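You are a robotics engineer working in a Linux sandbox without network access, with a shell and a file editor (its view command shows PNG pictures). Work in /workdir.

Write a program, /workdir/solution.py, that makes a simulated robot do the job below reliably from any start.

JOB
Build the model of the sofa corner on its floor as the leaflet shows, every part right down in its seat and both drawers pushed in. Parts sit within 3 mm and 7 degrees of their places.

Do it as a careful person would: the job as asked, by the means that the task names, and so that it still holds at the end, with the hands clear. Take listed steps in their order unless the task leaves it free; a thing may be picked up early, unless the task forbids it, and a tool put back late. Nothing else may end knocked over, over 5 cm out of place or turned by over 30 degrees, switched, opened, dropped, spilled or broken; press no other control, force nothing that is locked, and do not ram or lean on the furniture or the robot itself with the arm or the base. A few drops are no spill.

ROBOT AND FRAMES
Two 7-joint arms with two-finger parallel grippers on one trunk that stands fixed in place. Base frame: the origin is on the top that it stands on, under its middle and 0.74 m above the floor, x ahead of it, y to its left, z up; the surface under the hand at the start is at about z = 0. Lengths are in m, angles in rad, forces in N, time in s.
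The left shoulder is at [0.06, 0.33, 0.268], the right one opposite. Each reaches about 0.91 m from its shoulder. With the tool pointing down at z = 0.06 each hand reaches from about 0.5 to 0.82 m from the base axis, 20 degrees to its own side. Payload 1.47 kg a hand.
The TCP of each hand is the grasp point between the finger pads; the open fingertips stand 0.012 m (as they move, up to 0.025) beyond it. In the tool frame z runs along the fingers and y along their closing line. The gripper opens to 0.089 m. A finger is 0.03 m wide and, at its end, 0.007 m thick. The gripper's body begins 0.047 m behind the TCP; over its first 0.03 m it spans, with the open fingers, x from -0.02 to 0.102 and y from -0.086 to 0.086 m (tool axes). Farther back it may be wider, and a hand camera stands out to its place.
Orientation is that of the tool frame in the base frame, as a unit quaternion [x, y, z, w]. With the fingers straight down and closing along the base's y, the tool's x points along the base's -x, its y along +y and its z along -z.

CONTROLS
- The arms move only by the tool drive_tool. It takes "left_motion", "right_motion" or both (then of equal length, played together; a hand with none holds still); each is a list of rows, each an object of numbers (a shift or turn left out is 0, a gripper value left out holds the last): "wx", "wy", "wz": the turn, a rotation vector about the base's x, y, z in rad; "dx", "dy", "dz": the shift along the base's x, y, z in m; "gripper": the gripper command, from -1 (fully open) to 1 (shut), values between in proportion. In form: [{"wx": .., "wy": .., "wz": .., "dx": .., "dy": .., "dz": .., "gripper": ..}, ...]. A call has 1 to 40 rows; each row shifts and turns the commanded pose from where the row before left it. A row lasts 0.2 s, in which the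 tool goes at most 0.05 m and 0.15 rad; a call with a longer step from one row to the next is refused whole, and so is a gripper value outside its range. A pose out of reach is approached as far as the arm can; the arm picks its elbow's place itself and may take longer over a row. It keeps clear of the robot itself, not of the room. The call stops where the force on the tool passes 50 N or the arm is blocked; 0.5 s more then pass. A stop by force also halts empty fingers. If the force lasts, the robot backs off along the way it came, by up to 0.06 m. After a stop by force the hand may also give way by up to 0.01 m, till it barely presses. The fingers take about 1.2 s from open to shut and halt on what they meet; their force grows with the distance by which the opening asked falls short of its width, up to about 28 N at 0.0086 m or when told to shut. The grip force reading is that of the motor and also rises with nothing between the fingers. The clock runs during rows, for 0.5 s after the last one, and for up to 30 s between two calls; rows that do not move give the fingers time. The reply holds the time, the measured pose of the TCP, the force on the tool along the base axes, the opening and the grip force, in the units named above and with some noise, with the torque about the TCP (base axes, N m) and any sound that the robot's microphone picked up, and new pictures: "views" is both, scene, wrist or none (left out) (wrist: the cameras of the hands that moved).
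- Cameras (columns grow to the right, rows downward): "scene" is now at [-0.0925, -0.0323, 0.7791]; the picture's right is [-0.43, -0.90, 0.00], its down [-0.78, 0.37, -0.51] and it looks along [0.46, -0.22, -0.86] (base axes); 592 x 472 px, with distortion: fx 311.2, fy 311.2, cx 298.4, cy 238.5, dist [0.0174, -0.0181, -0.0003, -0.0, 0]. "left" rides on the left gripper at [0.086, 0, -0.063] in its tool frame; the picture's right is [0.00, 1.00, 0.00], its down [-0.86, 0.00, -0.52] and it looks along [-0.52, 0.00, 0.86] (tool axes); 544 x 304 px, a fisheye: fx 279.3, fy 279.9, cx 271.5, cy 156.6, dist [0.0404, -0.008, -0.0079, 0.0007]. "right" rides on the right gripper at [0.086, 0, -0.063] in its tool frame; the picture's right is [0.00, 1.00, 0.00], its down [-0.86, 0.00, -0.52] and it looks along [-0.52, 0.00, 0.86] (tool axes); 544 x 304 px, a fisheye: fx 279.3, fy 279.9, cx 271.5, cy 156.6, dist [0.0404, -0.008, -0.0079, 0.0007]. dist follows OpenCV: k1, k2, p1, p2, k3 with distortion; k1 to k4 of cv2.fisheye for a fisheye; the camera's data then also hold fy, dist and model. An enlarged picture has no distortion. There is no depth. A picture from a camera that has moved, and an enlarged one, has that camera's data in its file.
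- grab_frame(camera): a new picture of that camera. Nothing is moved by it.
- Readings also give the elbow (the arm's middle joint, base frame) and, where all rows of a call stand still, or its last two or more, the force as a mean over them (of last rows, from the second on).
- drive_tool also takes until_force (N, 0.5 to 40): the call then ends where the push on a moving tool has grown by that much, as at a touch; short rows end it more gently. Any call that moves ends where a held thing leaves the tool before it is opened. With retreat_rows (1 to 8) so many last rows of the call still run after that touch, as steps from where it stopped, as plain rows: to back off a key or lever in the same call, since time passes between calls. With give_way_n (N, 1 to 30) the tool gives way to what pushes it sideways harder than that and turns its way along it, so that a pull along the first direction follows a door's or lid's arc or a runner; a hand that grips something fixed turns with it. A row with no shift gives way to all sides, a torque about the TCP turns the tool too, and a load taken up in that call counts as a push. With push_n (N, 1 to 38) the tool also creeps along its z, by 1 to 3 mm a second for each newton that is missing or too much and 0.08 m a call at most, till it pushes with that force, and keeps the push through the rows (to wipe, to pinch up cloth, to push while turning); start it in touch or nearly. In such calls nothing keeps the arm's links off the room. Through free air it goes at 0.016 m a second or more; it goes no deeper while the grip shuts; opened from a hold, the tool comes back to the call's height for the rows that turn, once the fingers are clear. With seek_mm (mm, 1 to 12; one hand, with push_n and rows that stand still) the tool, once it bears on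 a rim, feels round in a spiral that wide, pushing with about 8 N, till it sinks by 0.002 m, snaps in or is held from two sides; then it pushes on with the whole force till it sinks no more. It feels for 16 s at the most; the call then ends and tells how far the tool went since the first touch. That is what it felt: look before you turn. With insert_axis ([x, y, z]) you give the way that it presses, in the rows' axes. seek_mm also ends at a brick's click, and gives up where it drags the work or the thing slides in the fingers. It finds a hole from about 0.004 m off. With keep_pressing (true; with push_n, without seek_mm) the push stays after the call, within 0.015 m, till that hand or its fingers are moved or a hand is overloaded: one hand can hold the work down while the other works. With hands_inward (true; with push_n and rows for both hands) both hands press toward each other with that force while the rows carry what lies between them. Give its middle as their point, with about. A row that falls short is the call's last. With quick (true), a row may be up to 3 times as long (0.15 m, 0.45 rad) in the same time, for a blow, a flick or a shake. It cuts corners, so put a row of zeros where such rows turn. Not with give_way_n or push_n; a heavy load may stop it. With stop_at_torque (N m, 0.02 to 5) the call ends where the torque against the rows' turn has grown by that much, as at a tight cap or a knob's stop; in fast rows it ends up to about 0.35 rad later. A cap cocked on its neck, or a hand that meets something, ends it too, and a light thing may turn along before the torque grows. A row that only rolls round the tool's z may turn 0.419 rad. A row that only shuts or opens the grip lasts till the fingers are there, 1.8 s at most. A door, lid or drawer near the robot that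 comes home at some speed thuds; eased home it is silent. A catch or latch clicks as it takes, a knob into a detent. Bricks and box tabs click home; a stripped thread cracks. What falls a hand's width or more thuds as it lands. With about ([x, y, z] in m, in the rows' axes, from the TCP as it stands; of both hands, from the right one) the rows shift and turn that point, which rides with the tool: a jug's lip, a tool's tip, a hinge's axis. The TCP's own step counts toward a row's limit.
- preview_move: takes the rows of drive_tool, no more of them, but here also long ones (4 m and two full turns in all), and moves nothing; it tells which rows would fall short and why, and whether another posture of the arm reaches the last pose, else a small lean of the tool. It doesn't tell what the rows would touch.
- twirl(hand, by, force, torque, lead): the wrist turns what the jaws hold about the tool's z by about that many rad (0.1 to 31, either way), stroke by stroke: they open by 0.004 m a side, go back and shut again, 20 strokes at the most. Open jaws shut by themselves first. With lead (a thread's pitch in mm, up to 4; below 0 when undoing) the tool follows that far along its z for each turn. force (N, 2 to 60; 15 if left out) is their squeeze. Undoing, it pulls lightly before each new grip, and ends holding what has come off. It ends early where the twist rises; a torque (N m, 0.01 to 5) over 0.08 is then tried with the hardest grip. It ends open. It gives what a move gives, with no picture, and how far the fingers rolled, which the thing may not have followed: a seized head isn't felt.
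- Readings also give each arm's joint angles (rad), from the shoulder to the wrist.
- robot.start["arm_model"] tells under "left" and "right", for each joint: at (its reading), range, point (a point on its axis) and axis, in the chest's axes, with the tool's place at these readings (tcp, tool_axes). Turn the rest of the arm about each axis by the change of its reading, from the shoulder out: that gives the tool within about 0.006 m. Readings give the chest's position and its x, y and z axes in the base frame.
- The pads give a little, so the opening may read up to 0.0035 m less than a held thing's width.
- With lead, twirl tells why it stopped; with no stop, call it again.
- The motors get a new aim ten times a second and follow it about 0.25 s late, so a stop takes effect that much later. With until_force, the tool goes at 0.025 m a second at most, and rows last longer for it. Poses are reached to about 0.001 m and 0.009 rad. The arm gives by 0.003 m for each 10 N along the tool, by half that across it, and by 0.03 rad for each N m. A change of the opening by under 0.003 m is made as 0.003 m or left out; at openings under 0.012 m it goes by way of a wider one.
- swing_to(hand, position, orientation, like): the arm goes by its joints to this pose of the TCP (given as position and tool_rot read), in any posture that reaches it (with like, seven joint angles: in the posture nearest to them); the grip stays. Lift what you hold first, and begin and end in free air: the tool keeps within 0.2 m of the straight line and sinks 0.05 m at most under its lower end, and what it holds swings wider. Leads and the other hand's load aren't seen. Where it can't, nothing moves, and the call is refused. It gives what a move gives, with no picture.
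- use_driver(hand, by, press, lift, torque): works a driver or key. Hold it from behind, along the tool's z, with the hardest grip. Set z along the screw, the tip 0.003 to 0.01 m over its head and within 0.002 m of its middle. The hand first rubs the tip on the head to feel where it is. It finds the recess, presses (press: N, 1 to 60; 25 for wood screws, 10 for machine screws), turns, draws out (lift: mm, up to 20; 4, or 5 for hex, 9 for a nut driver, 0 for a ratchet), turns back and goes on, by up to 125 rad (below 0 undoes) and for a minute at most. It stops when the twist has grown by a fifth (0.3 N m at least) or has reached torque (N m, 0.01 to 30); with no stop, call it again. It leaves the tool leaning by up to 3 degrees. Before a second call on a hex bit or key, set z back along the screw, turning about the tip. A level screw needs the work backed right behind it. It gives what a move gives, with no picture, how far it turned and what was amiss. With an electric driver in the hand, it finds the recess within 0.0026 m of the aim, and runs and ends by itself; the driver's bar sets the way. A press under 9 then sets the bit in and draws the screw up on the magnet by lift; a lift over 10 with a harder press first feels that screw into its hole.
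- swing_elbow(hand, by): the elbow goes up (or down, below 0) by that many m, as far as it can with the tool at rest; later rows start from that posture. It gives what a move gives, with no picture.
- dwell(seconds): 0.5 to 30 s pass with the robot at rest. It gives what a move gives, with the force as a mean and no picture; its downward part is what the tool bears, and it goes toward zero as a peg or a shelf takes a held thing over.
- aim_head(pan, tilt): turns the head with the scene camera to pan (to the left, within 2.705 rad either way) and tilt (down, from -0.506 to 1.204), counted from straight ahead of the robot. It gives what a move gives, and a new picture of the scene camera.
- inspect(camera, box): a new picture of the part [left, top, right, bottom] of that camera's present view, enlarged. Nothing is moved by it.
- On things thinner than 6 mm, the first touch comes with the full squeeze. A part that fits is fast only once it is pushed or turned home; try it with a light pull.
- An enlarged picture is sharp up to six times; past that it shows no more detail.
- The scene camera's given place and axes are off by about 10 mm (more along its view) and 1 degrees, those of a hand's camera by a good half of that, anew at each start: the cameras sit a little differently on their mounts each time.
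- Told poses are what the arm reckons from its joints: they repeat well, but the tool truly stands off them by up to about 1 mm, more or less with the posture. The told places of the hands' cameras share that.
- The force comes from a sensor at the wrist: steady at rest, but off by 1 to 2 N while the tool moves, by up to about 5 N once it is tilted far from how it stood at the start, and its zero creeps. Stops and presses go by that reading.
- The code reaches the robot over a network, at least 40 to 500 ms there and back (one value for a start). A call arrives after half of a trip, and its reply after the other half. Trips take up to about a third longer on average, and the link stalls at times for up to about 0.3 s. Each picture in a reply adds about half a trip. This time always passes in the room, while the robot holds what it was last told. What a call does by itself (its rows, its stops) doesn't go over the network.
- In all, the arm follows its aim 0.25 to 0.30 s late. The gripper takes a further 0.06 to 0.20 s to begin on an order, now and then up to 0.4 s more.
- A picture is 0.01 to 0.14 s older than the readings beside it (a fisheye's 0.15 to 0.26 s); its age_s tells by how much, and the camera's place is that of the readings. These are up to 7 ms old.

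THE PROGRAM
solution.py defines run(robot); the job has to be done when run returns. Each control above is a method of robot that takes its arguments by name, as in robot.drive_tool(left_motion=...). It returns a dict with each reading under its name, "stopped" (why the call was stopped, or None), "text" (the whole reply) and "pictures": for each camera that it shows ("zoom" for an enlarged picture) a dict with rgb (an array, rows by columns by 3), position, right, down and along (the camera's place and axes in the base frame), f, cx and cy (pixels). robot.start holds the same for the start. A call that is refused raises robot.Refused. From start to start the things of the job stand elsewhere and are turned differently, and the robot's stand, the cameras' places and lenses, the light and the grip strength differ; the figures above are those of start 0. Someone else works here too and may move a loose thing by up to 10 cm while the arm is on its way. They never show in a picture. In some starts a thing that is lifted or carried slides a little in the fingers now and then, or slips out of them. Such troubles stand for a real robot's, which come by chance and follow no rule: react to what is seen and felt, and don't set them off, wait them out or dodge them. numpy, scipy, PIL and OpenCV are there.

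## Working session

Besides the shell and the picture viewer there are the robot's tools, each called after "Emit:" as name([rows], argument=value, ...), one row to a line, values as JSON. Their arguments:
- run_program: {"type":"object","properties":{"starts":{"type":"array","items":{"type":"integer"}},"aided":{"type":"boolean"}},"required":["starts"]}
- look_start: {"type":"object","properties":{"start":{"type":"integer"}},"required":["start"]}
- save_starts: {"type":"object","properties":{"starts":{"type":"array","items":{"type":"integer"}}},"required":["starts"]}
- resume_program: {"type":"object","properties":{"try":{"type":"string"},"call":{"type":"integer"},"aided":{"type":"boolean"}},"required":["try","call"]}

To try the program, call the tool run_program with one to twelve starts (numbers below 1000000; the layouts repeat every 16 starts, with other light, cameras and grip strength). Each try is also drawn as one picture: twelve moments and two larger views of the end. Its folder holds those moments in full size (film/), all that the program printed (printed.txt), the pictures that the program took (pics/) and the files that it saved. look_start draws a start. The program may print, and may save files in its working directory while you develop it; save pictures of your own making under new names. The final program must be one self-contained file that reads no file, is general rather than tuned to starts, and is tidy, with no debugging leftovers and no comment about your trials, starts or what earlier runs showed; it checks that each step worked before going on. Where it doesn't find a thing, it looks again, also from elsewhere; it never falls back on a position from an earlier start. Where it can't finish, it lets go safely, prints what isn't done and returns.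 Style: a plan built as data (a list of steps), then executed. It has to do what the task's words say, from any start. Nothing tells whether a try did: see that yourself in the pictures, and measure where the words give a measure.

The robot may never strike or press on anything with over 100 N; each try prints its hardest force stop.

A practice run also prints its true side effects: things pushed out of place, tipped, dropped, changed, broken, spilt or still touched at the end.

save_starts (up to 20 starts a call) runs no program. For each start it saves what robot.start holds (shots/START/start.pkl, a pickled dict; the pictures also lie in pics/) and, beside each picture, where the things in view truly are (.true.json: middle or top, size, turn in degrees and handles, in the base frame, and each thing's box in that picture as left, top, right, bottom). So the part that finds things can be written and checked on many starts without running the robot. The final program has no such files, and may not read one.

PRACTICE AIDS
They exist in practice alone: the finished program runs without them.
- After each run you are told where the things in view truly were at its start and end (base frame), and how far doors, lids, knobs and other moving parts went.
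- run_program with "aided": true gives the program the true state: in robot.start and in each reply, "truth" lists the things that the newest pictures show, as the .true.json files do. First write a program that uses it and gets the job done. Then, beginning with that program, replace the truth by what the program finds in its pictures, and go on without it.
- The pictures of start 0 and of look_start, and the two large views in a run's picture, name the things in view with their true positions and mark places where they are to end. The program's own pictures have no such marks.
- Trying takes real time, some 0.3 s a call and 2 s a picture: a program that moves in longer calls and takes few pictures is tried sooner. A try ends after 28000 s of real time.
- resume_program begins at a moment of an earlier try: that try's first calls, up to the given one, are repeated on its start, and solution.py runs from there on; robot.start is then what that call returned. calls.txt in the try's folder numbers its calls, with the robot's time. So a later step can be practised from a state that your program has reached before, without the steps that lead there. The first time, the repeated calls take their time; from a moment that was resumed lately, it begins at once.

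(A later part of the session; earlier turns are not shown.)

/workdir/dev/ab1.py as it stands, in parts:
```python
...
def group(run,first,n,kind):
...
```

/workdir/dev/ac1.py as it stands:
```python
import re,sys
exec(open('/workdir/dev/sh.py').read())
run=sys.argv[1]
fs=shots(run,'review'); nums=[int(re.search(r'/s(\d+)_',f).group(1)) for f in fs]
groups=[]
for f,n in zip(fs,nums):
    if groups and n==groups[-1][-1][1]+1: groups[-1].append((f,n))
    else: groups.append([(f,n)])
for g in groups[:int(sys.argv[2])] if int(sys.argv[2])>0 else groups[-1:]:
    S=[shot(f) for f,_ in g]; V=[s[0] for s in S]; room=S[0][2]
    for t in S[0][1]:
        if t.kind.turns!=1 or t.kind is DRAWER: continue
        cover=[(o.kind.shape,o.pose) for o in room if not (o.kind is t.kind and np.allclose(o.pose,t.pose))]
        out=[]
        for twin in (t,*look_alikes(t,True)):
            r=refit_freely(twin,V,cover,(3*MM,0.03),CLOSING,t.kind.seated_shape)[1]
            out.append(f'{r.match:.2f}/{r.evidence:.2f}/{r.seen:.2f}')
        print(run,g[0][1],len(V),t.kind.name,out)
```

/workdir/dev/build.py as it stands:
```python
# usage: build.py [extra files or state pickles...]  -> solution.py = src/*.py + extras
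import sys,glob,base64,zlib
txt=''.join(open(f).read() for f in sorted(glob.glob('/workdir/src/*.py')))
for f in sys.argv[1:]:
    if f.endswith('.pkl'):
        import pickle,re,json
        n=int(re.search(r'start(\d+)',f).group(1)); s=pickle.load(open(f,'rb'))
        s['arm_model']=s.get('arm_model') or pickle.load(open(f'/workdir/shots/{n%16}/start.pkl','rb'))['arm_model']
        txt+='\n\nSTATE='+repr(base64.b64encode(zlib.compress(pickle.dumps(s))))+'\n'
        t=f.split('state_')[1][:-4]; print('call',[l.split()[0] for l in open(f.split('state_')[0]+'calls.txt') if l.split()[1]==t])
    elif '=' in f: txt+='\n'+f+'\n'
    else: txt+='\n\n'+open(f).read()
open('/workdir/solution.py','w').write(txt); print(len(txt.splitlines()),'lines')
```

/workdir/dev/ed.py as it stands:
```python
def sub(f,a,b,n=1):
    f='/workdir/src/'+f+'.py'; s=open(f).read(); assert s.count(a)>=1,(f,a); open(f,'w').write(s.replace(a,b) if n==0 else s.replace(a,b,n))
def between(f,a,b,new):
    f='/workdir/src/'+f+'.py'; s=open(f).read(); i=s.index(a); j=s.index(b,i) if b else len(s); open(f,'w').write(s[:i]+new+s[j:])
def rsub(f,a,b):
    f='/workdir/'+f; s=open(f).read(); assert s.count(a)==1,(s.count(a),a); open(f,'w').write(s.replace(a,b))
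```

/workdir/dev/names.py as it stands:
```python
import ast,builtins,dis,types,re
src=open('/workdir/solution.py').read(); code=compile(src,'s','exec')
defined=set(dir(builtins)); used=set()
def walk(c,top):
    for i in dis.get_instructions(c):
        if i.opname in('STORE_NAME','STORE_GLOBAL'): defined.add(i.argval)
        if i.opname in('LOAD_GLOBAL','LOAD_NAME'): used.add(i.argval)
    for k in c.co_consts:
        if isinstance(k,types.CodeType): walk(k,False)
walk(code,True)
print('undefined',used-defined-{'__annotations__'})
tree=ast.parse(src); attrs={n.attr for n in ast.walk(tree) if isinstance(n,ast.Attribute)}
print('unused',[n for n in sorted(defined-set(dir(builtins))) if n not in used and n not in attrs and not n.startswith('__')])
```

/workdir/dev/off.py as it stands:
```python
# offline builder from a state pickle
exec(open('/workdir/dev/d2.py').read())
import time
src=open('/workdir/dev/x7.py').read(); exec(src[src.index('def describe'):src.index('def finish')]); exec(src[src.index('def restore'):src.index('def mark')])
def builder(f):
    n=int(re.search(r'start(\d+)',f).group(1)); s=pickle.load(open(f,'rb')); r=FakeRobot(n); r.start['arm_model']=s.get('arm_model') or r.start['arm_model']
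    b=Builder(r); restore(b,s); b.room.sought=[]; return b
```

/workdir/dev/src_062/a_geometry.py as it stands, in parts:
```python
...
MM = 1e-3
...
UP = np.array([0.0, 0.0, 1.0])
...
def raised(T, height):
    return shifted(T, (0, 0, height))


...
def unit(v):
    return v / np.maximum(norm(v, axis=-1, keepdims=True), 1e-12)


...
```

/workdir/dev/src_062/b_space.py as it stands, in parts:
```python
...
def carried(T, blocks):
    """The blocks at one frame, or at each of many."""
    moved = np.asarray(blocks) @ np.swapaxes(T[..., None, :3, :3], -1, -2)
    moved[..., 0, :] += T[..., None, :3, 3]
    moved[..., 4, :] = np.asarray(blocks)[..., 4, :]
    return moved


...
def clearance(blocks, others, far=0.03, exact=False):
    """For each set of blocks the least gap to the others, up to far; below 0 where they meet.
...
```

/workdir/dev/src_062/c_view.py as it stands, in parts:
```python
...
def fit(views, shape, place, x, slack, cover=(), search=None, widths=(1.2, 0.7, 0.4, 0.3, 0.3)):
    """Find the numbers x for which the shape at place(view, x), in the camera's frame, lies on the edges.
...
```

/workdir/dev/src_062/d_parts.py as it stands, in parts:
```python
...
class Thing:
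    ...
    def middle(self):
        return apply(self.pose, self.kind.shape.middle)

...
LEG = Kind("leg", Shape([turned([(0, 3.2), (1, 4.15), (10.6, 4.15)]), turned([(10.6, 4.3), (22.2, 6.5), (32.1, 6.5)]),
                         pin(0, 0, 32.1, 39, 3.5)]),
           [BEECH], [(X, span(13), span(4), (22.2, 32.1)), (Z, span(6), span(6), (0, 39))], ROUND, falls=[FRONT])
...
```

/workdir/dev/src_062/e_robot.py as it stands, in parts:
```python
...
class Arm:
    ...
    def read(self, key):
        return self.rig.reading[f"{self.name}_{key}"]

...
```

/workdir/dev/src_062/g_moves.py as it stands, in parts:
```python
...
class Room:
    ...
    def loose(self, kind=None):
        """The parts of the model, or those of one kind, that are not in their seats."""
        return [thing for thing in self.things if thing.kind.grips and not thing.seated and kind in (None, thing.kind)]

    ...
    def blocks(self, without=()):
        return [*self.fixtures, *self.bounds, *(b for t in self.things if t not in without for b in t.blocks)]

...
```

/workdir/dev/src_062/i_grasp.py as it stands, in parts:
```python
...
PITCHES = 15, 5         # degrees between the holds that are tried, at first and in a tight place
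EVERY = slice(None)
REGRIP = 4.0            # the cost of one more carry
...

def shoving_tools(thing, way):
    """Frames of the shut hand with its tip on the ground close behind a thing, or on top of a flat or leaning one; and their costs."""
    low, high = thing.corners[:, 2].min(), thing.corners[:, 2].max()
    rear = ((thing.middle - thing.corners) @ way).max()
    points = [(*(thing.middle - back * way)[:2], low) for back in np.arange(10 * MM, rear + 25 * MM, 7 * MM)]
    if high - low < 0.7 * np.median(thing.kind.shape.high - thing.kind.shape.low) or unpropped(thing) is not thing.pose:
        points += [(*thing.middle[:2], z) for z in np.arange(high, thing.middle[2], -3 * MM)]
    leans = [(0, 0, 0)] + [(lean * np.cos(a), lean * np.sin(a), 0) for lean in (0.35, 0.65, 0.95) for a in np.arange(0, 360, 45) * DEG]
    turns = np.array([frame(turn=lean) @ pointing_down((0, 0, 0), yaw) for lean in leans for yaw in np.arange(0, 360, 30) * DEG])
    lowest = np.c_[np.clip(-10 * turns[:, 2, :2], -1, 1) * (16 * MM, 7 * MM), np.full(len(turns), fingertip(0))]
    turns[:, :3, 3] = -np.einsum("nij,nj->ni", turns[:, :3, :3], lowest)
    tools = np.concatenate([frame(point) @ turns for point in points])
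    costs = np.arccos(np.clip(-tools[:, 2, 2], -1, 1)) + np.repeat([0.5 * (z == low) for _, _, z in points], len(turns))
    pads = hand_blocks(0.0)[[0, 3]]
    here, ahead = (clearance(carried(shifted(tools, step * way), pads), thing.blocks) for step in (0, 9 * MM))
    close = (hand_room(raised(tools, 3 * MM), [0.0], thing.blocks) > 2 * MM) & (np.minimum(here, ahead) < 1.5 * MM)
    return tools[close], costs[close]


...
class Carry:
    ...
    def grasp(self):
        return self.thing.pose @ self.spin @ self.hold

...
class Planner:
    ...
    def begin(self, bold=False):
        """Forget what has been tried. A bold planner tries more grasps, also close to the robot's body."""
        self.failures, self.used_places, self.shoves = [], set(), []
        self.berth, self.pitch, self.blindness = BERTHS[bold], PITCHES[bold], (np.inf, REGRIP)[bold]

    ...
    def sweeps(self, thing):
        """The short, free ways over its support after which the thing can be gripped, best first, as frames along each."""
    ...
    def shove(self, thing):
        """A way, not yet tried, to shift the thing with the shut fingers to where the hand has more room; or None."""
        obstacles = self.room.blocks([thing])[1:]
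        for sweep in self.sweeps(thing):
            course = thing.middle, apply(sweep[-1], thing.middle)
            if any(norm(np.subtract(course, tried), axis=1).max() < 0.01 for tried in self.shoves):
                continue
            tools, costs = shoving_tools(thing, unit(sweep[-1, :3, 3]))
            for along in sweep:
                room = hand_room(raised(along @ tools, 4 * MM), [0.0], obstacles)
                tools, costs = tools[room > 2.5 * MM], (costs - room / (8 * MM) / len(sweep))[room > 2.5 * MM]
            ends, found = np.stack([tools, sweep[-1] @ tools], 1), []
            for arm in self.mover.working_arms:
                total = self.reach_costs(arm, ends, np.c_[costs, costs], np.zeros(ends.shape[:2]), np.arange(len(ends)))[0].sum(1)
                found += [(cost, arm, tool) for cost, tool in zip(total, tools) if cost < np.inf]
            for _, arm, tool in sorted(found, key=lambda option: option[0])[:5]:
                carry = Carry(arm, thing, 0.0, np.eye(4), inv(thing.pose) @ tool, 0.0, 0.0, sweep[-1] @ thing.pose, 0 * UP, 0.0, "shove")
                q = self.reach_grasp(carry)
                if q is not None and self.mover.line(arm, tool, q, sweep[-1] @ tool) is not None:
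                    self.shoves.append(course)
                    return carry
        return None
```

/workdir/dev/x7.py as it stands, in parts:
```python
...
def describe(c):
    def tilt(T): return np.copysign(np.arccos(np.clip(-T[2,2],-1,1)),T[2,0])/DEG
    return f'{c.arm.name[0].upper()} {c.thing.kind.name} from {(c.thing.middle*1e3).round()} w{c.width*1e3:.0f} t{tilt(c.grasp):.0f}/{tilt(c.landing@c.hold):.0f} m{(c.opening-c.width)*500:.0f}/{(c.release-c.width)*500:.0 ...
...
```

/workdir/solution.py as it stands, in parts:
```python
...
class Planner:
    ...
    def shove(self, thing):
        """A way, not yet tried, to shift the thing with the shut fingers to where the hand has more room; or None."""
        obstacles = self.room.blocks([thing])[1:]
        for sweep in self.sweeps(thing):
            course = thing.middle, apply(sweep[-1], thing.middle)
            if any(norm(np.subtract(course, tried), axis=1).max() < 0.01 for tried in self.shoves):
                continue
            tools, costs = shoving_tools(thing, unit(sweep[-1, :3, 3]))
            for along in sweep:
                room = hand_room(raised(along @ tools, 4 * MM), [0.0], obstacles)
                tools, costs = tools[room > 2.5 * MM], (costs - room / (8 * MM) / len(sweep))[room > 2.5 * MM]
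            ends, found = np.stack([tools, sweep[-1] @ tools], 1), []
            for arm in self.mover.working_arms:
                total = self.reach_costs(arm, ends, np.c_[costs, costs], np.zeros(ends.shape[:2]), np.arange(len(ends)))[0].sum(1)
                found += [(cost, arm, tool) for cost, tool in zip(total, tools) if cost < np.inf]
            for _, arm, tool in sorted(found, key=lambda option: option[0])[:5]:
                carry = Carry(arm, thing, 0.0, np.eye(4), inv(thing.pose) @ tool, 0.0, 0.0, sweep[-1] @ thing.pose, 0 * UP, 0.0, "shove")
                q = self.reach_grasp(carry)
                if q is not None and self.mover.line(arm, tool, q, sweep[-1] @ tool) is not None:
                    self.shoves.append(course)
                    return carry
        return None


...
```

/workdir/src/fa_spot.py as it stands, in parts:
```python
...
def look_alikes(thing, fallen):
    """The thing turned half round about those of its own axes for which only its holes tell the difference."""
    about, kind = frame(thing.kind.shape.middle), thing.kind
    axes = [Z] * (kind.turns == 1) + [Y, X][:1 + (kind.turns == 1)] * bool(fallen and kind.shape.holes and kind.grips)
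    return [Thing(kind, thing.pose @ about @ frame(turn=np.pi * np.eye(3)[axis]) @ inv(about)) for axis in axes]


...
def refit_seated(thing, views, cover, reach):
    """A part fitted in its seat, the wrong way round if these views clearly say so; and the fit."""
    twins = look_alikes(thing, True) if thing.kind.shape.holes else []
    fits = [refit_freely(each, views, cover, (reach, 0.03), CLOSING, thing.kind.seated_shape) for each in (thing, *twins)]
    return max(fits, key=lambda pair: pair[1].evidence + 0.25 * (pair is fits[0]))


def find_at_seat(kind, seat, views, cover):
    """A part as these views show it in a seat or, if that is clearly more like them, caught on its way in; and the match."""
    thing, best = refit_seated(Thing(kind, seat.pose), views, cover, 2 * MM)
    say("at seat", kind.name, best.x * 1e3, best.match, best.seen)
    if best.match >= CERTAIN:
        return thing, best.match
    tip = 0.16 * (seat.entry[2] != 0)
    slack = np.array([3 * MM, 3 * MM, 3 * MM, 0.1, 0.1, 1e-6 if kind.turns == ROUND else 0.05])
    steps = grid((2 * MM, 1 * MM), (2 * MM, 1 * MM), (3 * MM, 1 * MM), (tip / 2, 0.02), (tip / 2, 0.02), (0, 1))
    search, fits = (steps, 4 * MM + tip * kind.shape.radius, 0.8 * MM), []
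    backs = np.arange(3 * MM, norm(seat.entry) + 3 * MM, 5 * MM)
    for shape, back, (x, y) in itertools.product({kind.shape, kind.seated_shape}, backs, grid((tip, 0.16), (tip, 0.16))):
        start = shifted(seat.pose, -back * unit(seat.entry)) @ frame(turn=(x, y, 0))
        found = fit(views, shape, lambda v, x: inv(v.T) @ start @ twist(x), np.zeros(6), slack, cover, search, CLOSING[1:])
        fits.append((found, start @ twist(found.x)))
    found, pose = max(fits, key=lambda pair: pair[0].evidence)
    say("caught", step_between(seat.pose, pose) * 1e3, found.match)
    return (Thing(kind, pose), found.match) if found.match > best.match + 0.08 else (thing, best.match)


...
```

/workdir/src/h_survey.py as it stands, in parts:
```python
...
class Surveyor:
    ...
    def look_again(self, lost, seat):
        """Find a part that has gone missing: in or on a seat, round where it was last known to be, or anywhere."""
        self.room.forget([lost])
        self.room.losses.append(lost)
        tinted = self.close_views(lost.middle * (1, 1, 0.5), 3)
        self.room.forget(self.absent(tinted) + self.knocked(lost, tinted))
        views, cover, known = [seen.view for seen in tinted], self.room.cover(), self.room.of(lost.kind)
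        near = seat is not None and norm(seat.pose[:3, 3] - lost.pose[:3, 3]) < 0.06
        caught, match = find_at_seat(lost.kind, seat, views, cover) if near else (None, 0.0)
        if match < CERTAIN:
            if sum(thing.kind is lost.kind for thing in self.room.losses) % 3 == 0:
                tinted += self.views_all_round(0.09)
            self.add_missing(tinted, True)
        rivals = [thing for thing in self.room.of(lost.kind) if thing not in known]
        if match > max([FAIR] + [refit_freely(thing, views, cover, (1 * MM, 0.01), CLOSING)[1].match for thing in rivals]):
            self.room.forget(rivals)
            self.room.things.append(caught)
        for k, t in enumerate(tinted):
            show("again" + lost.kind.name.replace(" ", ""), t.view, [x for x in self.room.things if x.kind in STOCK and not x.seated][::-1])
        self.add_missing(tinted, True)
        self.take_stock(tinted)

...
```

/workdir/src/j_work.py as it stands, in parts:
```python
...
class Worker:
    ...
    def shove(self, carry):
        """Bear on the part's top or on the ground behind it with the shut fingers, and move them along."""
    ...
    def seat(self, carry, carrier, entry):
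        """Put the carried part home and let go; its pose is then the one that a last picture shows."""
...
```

```bash
cd /workdir; cat > dev/ac3.py <<'E'
import re,sys
exec(open('/workdir/dev/off.py').read())
for f in sys.argv[1:]:
    b=builder(f); P=b.planner; t=b.room.loose(LEG)[0]
    P.begin(False); t0=time.time(); S=P.sweeps(t); print(f,'sweeps',len(S),[(s[-1,:2,3]*1e3).round().tolist() for s in S[:12]],round(time.time()-t0,1))
    obstacles=b.room.blocks([t])[1:]
    print(' gap now',clearance(carried(raised(t.pose,2*MM),t.kind.bulk),obstacles)*1e3)
    for k in range(3):
        t0=time.time(); c=P.shove(t); print(' shove',c and describe(c),c and ((c.landing-t.pose)[:3,3]*1e3).round(),c and ((c.grasp[:3,3]-t.middle)*1e3).round(),c and c.grasp[:3,:3].round(2).T.tolist(),round(time.time()-t0,1))
        if not c: break
E
python dev/ac3.py runs/062_start92/state_1553.7.pkl runs/062_start87/state_786.4.pkl; python dev/ac1.py 052_start74 0; python dev/ac1.py 061_start84 0; grep -n "def filled" -B2 -A14 src/g_moves.py;  grep -n "def blocks" -B2 -A14 src/g_moves.py
```

```text
runs/062_start92/state_1553.7.pkl sweeps 61 [[30.0, 0.0], [30.0, 15.0], [30.0, -15.0], [30.0, 30.0], [45.0, 0.0], [30.0, -30.0], [45.0, -15.0], [45.0, 15.0], [45.0, -30.0], [45.0, 30.0], [30.0, 45.0], [30.0, -45.0]] 0.5
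 gap now -3.1069942811822493
 shove None None None None 5.2
runs/062_start87/state_786.4.pkl sweeps 63 [[-45.0, 0.0], [-45.0, -15.0], [-45.0, 15.0], [-45.0, -30.0], [-45.0, 30.0], [-60.0, 0.0], [-60.0, 15.0], [-60.0, -15.0], [-45.0, 45.0], [-45.0, -45.0], [-60.0, 30.0], [-60.0, -30.0]] 0.7
 gap now -11.020280914320141
 shove None None None None 5.4
052_start74 159 6 base ['0.99/0.73/0.44', '0.99/0.70/0.38', '0.76/0.41/0.46', '0.75/0.39/0.41']
052_start74 159 6 back ['0.81/1.22/0.86', '0.75/0.85/0.87', '0.71/0.91/0.88', '0.73/0.80/0.87']
052_start74 159 6 sideboard ['0.70/0.50/0.74', '0.76/0.60/0.73', '0.82/0.69/0.73', '0.94/0.63/0.56']
061_start84 5 6 base ['0.99/1.22/0.50', '0.96/1.15/0.53', '0.57/0.18/0.50', '0.56/0.17/0.56']
061_start84 5 6 back ['0.38/-0.58/1.00', '0.43/-0.31/1.00', '0.30/-1.03/1.00', '0.40/-0.48/1.00']
70-        return [*self.fixtures, *self.bounds, *(b for t in self.things if t not in without for b in t.blocks)]
71-
72:    def filled(self, kind):
73-        """The blocks in which no part of this kind can lie: less the depth of the floor's seats, and the margin before the leaflet."""
74-        left_out = self.sought + self.of(WINDOW_RACK) * (kind is WINDOW)
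75-        back = {FLOOR: upright(0, 0, -10 * MM), LEAFLET: upright(0, 15 * MM)}
76-        things = [Thing(t.kind, t.pose @ back.get(t.kind, np.eye(4))) for t in self.things if t not in left_out]
77-        return [*self.fixtures, *(b for t in things for b in t.blocks)]
78-
79-    def fence(self):
80-        """Keep clear of the wall, and of whatever stands to either side of the known things."""
81-        ahead, across, _ = np.vstack([thing.corners for thing in self.things if not thing.seated]).T / MM
82-        self.sides = min(self.sides[0], across.min() - 65), max(self.sides[1], across.max() + 65)
83-        self.wall = max(self.wall, ahead.max() + 5)
84-        self.bounds = [block((self.wall, 1500), (-1500, 1500), (0, 1500))]
85-        for side in (-1500, self.sides[0]), (self.sides[1], 1500):
86-            self.bounds += [block((-100, self.wall), side, (0, UNKNOWN_HEIGHT)), block((self.wall - 150, self.wall), side, (0, 280))]
67-        return self.of(FLOOR)[0]
68-
69:    def blocks(self, without=()):
70-        return [*self.fixtures, *self.bounds, *(b for t in self.things if t not in without for b in t.blocks)]
71-
72-    def filled(self, kind):
73-        """The blocks in which no part of this kind can lie: less the depth of the floor's seats, and the margin before the leaflet."""
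74-        left_out = self.sought + self.of(WINDOW_RACK) * (kind is WINDOW)
75-        back = {FLOOR: upright(0, 0, -10 * MM), LEAFLET: upright(0, 15 * MM)}
76-        things = [Thing(t.kind, t.pose @ back.get(t.kind, np.eye(4))) for t in self.things if t not in left_out]
77-        return [*self.fixtures, *(b for t in things for b in t.blocks)]
78-
79-    def fence(self):
80-        """Keep clear of the wall, and of whatever stands to either side of the known things."""
81-        ahead, across, _ = np.vstack([thing.corners for thing in self.things if not thing.seated]).T / MM
82-        self.sides = min(self.sides[0], across.min() - 65), max(self.sides[1], across.max() + 65)
83-        self.wall = max(self.wall, ahead.max() + 5)
```

```bash
cd /workdir; python - <<'E'
exec(open('/workdir/dev/ed.py').read())
sub('fa_spot','''    """A part fitted in its seat, the wrong way round if these views clearly say so; and the fit."""
    twins = look_alikes(thing, True) if thing.kind.shape.holes else []''','''    """A part fitted in its seat, the wrong way round if it had fallen and these views clearly say so; and the fit."""
    twins = look_alikes(thing, True) if thing.fallen and thing.kind.shape.holes else []''')
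sub('fa_spot','''pair[1].evidence + 0.25 * (pair is fits[0])''','''pair[1].evidence + 0.3 * (pair is fits[0])''')
sub('fa_spot','''def find_at_seat(kind, seat, views, cover):''','''def find_at_seat(lost, seat, views, cover):''')
sub('fa_spot','''    thing, best = refit_seated(Thing(kind, seat.pose), views, cover, 2 * MM)''','''    kind = lost.kind
    thing, best = refit_seated(Thing(kind, seat.pose, fallen=lost.fallen), views, cover, 2 * MM)''')
sub('h_survey','''find_at_seat(lost.kind, seat, views, cover)''','''find_at_seat(lost, seat, views, cover)''')
sub('i_grasp','''def shoving_tools(thing, way):
    """Frames of the shut hand with its tip on the ground close behind a thing, or on top of a flat or leaning one; and their costs."""''','''def shoving_tools(thing, way, aside):
    """Frames of the shut hand with its tip on the ground close behind a thing, or on top of a flat or leaning one; and their costs.

    aside tells how far the tip stands off the line through the thing's middle.
    """''')
sub('i_grasp','''    points = [(*(thing.middle - back * way)[:2], low) for back''','''    points = [(*(thing.middle - back * way + aside * np.cross(UP, way))[:2], low) for back''')
sub('i_grasp','''        for sweep in self.sweeps(thing):
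            course''','''        for aside, sweep in itertools.product(ASIDES, self.sweeps(thing)):
            course''')
sub('i_grasp','''shoving_tools(thing, unit(sweep[-1, :3, 3]))''','''shoving_tools(thing, unit(sweep[-1, :3, 3]), aside)''')
sub('i_grasp','''EVERY = slice(None)''','''ASIDES = np.array([0, 7, -7, 14, -14]) * MM     # how far off its middle a thing may be shoved
EVERY = slice(None)''')
E
grep -n "find_at_seat" src/*.py dev/x*.py dev/clean.py; grep -n "fallen" dev/x7.py; python dev/build.py dev/x7.py; python dev/ac3.py runs/062_start92/state_1553.7.pkl runs/062_start87/state_786.4.pkl
```

```text
src/fa_spot.py:159:def find_at_seat(lost, seat, views, cover):
src/h_survey.py:170:        caught, match = find_at_seat(lost, seat, views, cover) if near else (None, 0.0)
31:    return dict(things=[(t.kind.name,t.pose,t.seated,t.doubt,t.fallen) for t in R.things],fixtures=R.fixtures,bounds=R.bounds,wall=R.wall,sides=R.sides,
2830 lines
runs/062_start92/state_1553.7.pkl sweeps 61 [[30.0, 0.0], [30.0, 15.0], [30.0, -15.0], [30.0, 30.0], [45.0, 0.0], [30.0, -30.0], [45.0, -15.0], [45.0, 15.0], [45.0, -30.0], [45.0, 30.0], [30.0, 45.0], [30.0, -45.0]] 0.6
 gap now -3.1069942811822493
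 shove R leg from [248. 273.   6.] w0 t20/20 m0/0 h[4, 3, -15] so0 [ 15. -45.   0.] [ 8. 25. 22.] [[0.97, -0.03, 0.24], [0.03, -0.97, -0.24], [0.24, 0.24, -0.94]] 9.5
 shove R leg from [248. 273.   6.] w0 t20/20 m0/0 h[-1, 3, -20] so0 [ 15. -60.   0.] [11. 30. 22.] [[0.87, 0.47, 0.17], [0.5, -0.81, -0.3], [-0.0, 0.34, -0.94]] 9.1
 shove R leg from [248. 273.   6.] w0 t-20/-20 m0/0 h[24, -6, 46] so0 [15. 60.  0.] [  9. -39.  20.] [[-0.85, 0.51, -0.09], [0.46, 0.82, 0.33], [0.24, 0.24, -0.94]] 12.9
runs/062_start87/state_786.4.pkl sweeps 63 [[-45.0, 0.0], [-45.0, -15.0], [-45.0, 15.0], [-45.0, -30.0], [-45.0, 30.0], [-60.0, 0.0], [-60.0, 15.0], [-60.0, -15.0], [-45.0, 45.0], [-45.0, -45.0], [-60.0, 30.0], [-60.0, -30.0]] 0.6
 gap now -11.020280914320141
 shove R leg from [532. 139.   6.] w0 t20/20 m0/0 h[-22, -4, 46] so0 [ 0. 75.  0.] [-24. -33.  22.] [[-0.87, 0.47, 0.17], [0.5, 0.81, 0.3], [0.0, 0.34, -0.94]] 16.7
 shove R leg from [532. 139.   6.] w0 t20/20 m0/0 h[-22, -4, 46] so0 [ 0. 60.  0.] [-24. -33.  22.] [[-0.87, 0.47, 0.17], [0.5, 0.81, 0.3], [0.0, 0.34, -0.94]] 16.2
 shove R leg from [532. 139.   6.] w0 t20/20 m0/0 h[-22, -4, 46] so0 [ 0. 90.  0.] [-24. -33.  22.] [[-0.87, 0.47, 0.17], [0.5, 0.81, 0.3], [0.0, 0.34, -0.94]] 15.6
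```

```bash
cd /workdir; python - <<'E'
import glob,re,collections
for f in sorted(glob.glob('runs/0[456]*_start*/log.txt')):
    step=None; c=collections.Counter(); gave=set()
    for l in open(f):
        m=re.match(r'== (.*) t \d',l)
        if m: step=m.group(1)
        if l.startswith('shove '): c[step]+=1
    p=open(f.replace('log.txt','printed.txt')).read() if glob.glob(f.replace('log.txt','printed.txt')) else ''
    if c: print(f.split('/')[1],dict(c),re.findall(r'GAVE UP ([a-z ]+?) the',p),'STOP' if 'Stopped' in p else '')
E
```

```text
040_start40 {'table top': 1} [] STOP
046_start56 {'table top': 1} [] 
057_start74 {'right trestle': 10} [] STOP
058_start74 {'right trestle': 5} [] STOP
059_start74 {'right trestle': 1} [] 
060_start83 {'right trestle': 2} [] 
060_start84 {'right armrest': 1, 'right trestle': 1, 'sideboard': 1, 'vase': 1} ['right armrest'] 
060_start85 {'right trestle': 1} [] 
062_start87 {'right trestle': 1} ['front right leg'] 
062_start88 {'table top': 1} [] 
062_start91 {'left drawer': 11, 'right drawer': 11} ['vase', 'left drawer', 'right drawer'] 
062_start92 {'rear right leg': 1, 'front right leg': 1, 'sideboard': 1, 'right drawer': 1} ['front right leg'] 
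```

```bash
cd /workdir; python - <<'E'
exec(open('/workdir/dev/ed.py').read())
sub('i_grasp','''        obstacles = self.room.blocks([thing])[1:]
        for aside, sweep in itertools.product(ASIDES, self.sweeps(thing)):''','''        if len(self.shoves) >= MOST_SHOVES:
            return None
        obstacles = self.room.blocks([thing])[1:]
        for aside, sweep in itertools.product(ASIDES, self.sweeps(thing)):''')
sub('i_grasp','''EVERY = slice(None)''','''MOST_SHOVES = 4
EVERY = slice(None)''')
E
cat dev/x10.py; python dev/clean.py; python dev/names.py; cp solution.py dev/solution_clean_063.py
```

```text
# deliberate drops
DROPS=dict(p=0.4,window=0.0,rng=None,done=set())
_bring=Worker.bring
def bring(self,carry):
    b=BUILDER[0]; arm=carry.arm; step=CURRENT[0]
    if DROPS['rng'] is None: DROPS['rng']=np.random.default_rng(int(b.rig.robot.start['pictures']['scene']['rgb'].sum()))
    rng=DROPS['rng']; p=DROPS.get(carry.thing.kind.name,DROPS['p'])
    if step in DROPS['done'] or rng.random()>p:
        DROPS['done'].add(step); return _bring(self,carry)
    DROPS['done'].add(step)
    load=(carry.thing,inv(carry.hold)); goal=shifted(carry.landing,carry.standoff)@carry.hold
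    path=next((p for p,_ in self.mover.routes(arm,arm.aim,arm.q,goal,carry.width,load)[:6] if arm.can_follow(p[1:])),None)
    if path is None: return _bring(self,carry)
    if rng.random()<0.4:
        k=int(rng.integers(10,30)); arm.drive(path[:7],path[6:k],rest=0); how=f'across {k}'
    else:
        arm.drive(raised(arm.aim,rng.uniform(0.06,0.11)),rest=0); how='lift'
    obst=self.mover.obstacles(arm,[carry.thing])
    for _ in range(8):
        a=rng.uniform(0,6.28); ang=rng.uniform(0.1,0.7)
        T=frame(arm.aim[:3,3],Rotation.from_rotvec(ang*np.array([np.cos(a),np.sin(a),0])).as_matrix()@arm.aim[:3,:3])
        if clearance(carried(T,hand_blocks(OPEN)),obst)>0.012 and clearance(carried(T@load[1],carry.thing.kind.bulk),obst)>0.004 and self.mover.line(arm,arm.aim,arm.q,T) is not None and arm.can_follow([T]):
            arm.drive(T,rest=0); how+=f' tilt {ang/DEG:.0f}'; break
    arm.set_gap(min(carry.width+0.03,OPEN)); arm.play([{}]*3)
    say('DROP',carry.thing.kind.name,how); print('DROP',step,how)
    check_hold(carry)
Worker.bring=bring
CURRENT=[None]
_attempt=Builder.attempt
class Skipped: pass
def attempt(self,step):
    CURRENT[0]=step.name
    needs={BASE:[LEG],TOP:[TRESTLE]}.get(step.kind,[])+[step.carrier]
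    if any(s.kind in needs and isinstance(self.done.get(s.name),Skipped) for s in PLAN): self.done[step.name]=Skipped(); return
    try: _attempt(self,step)
    except Unfinished as e:
        print('GAVE UP',step.name,e); say('GAVEUP',step.name,e); self.room.sought.clear(); self.done[step.name]=Skipped()
        try: self.worker.free_hand()
        except Trouble: pass
Builder.attempt=attempt
attributes never read set()
functions never used {'run', '__post_init__'}
2713 lines; longest 150
undefined set()
unused ['run']
```

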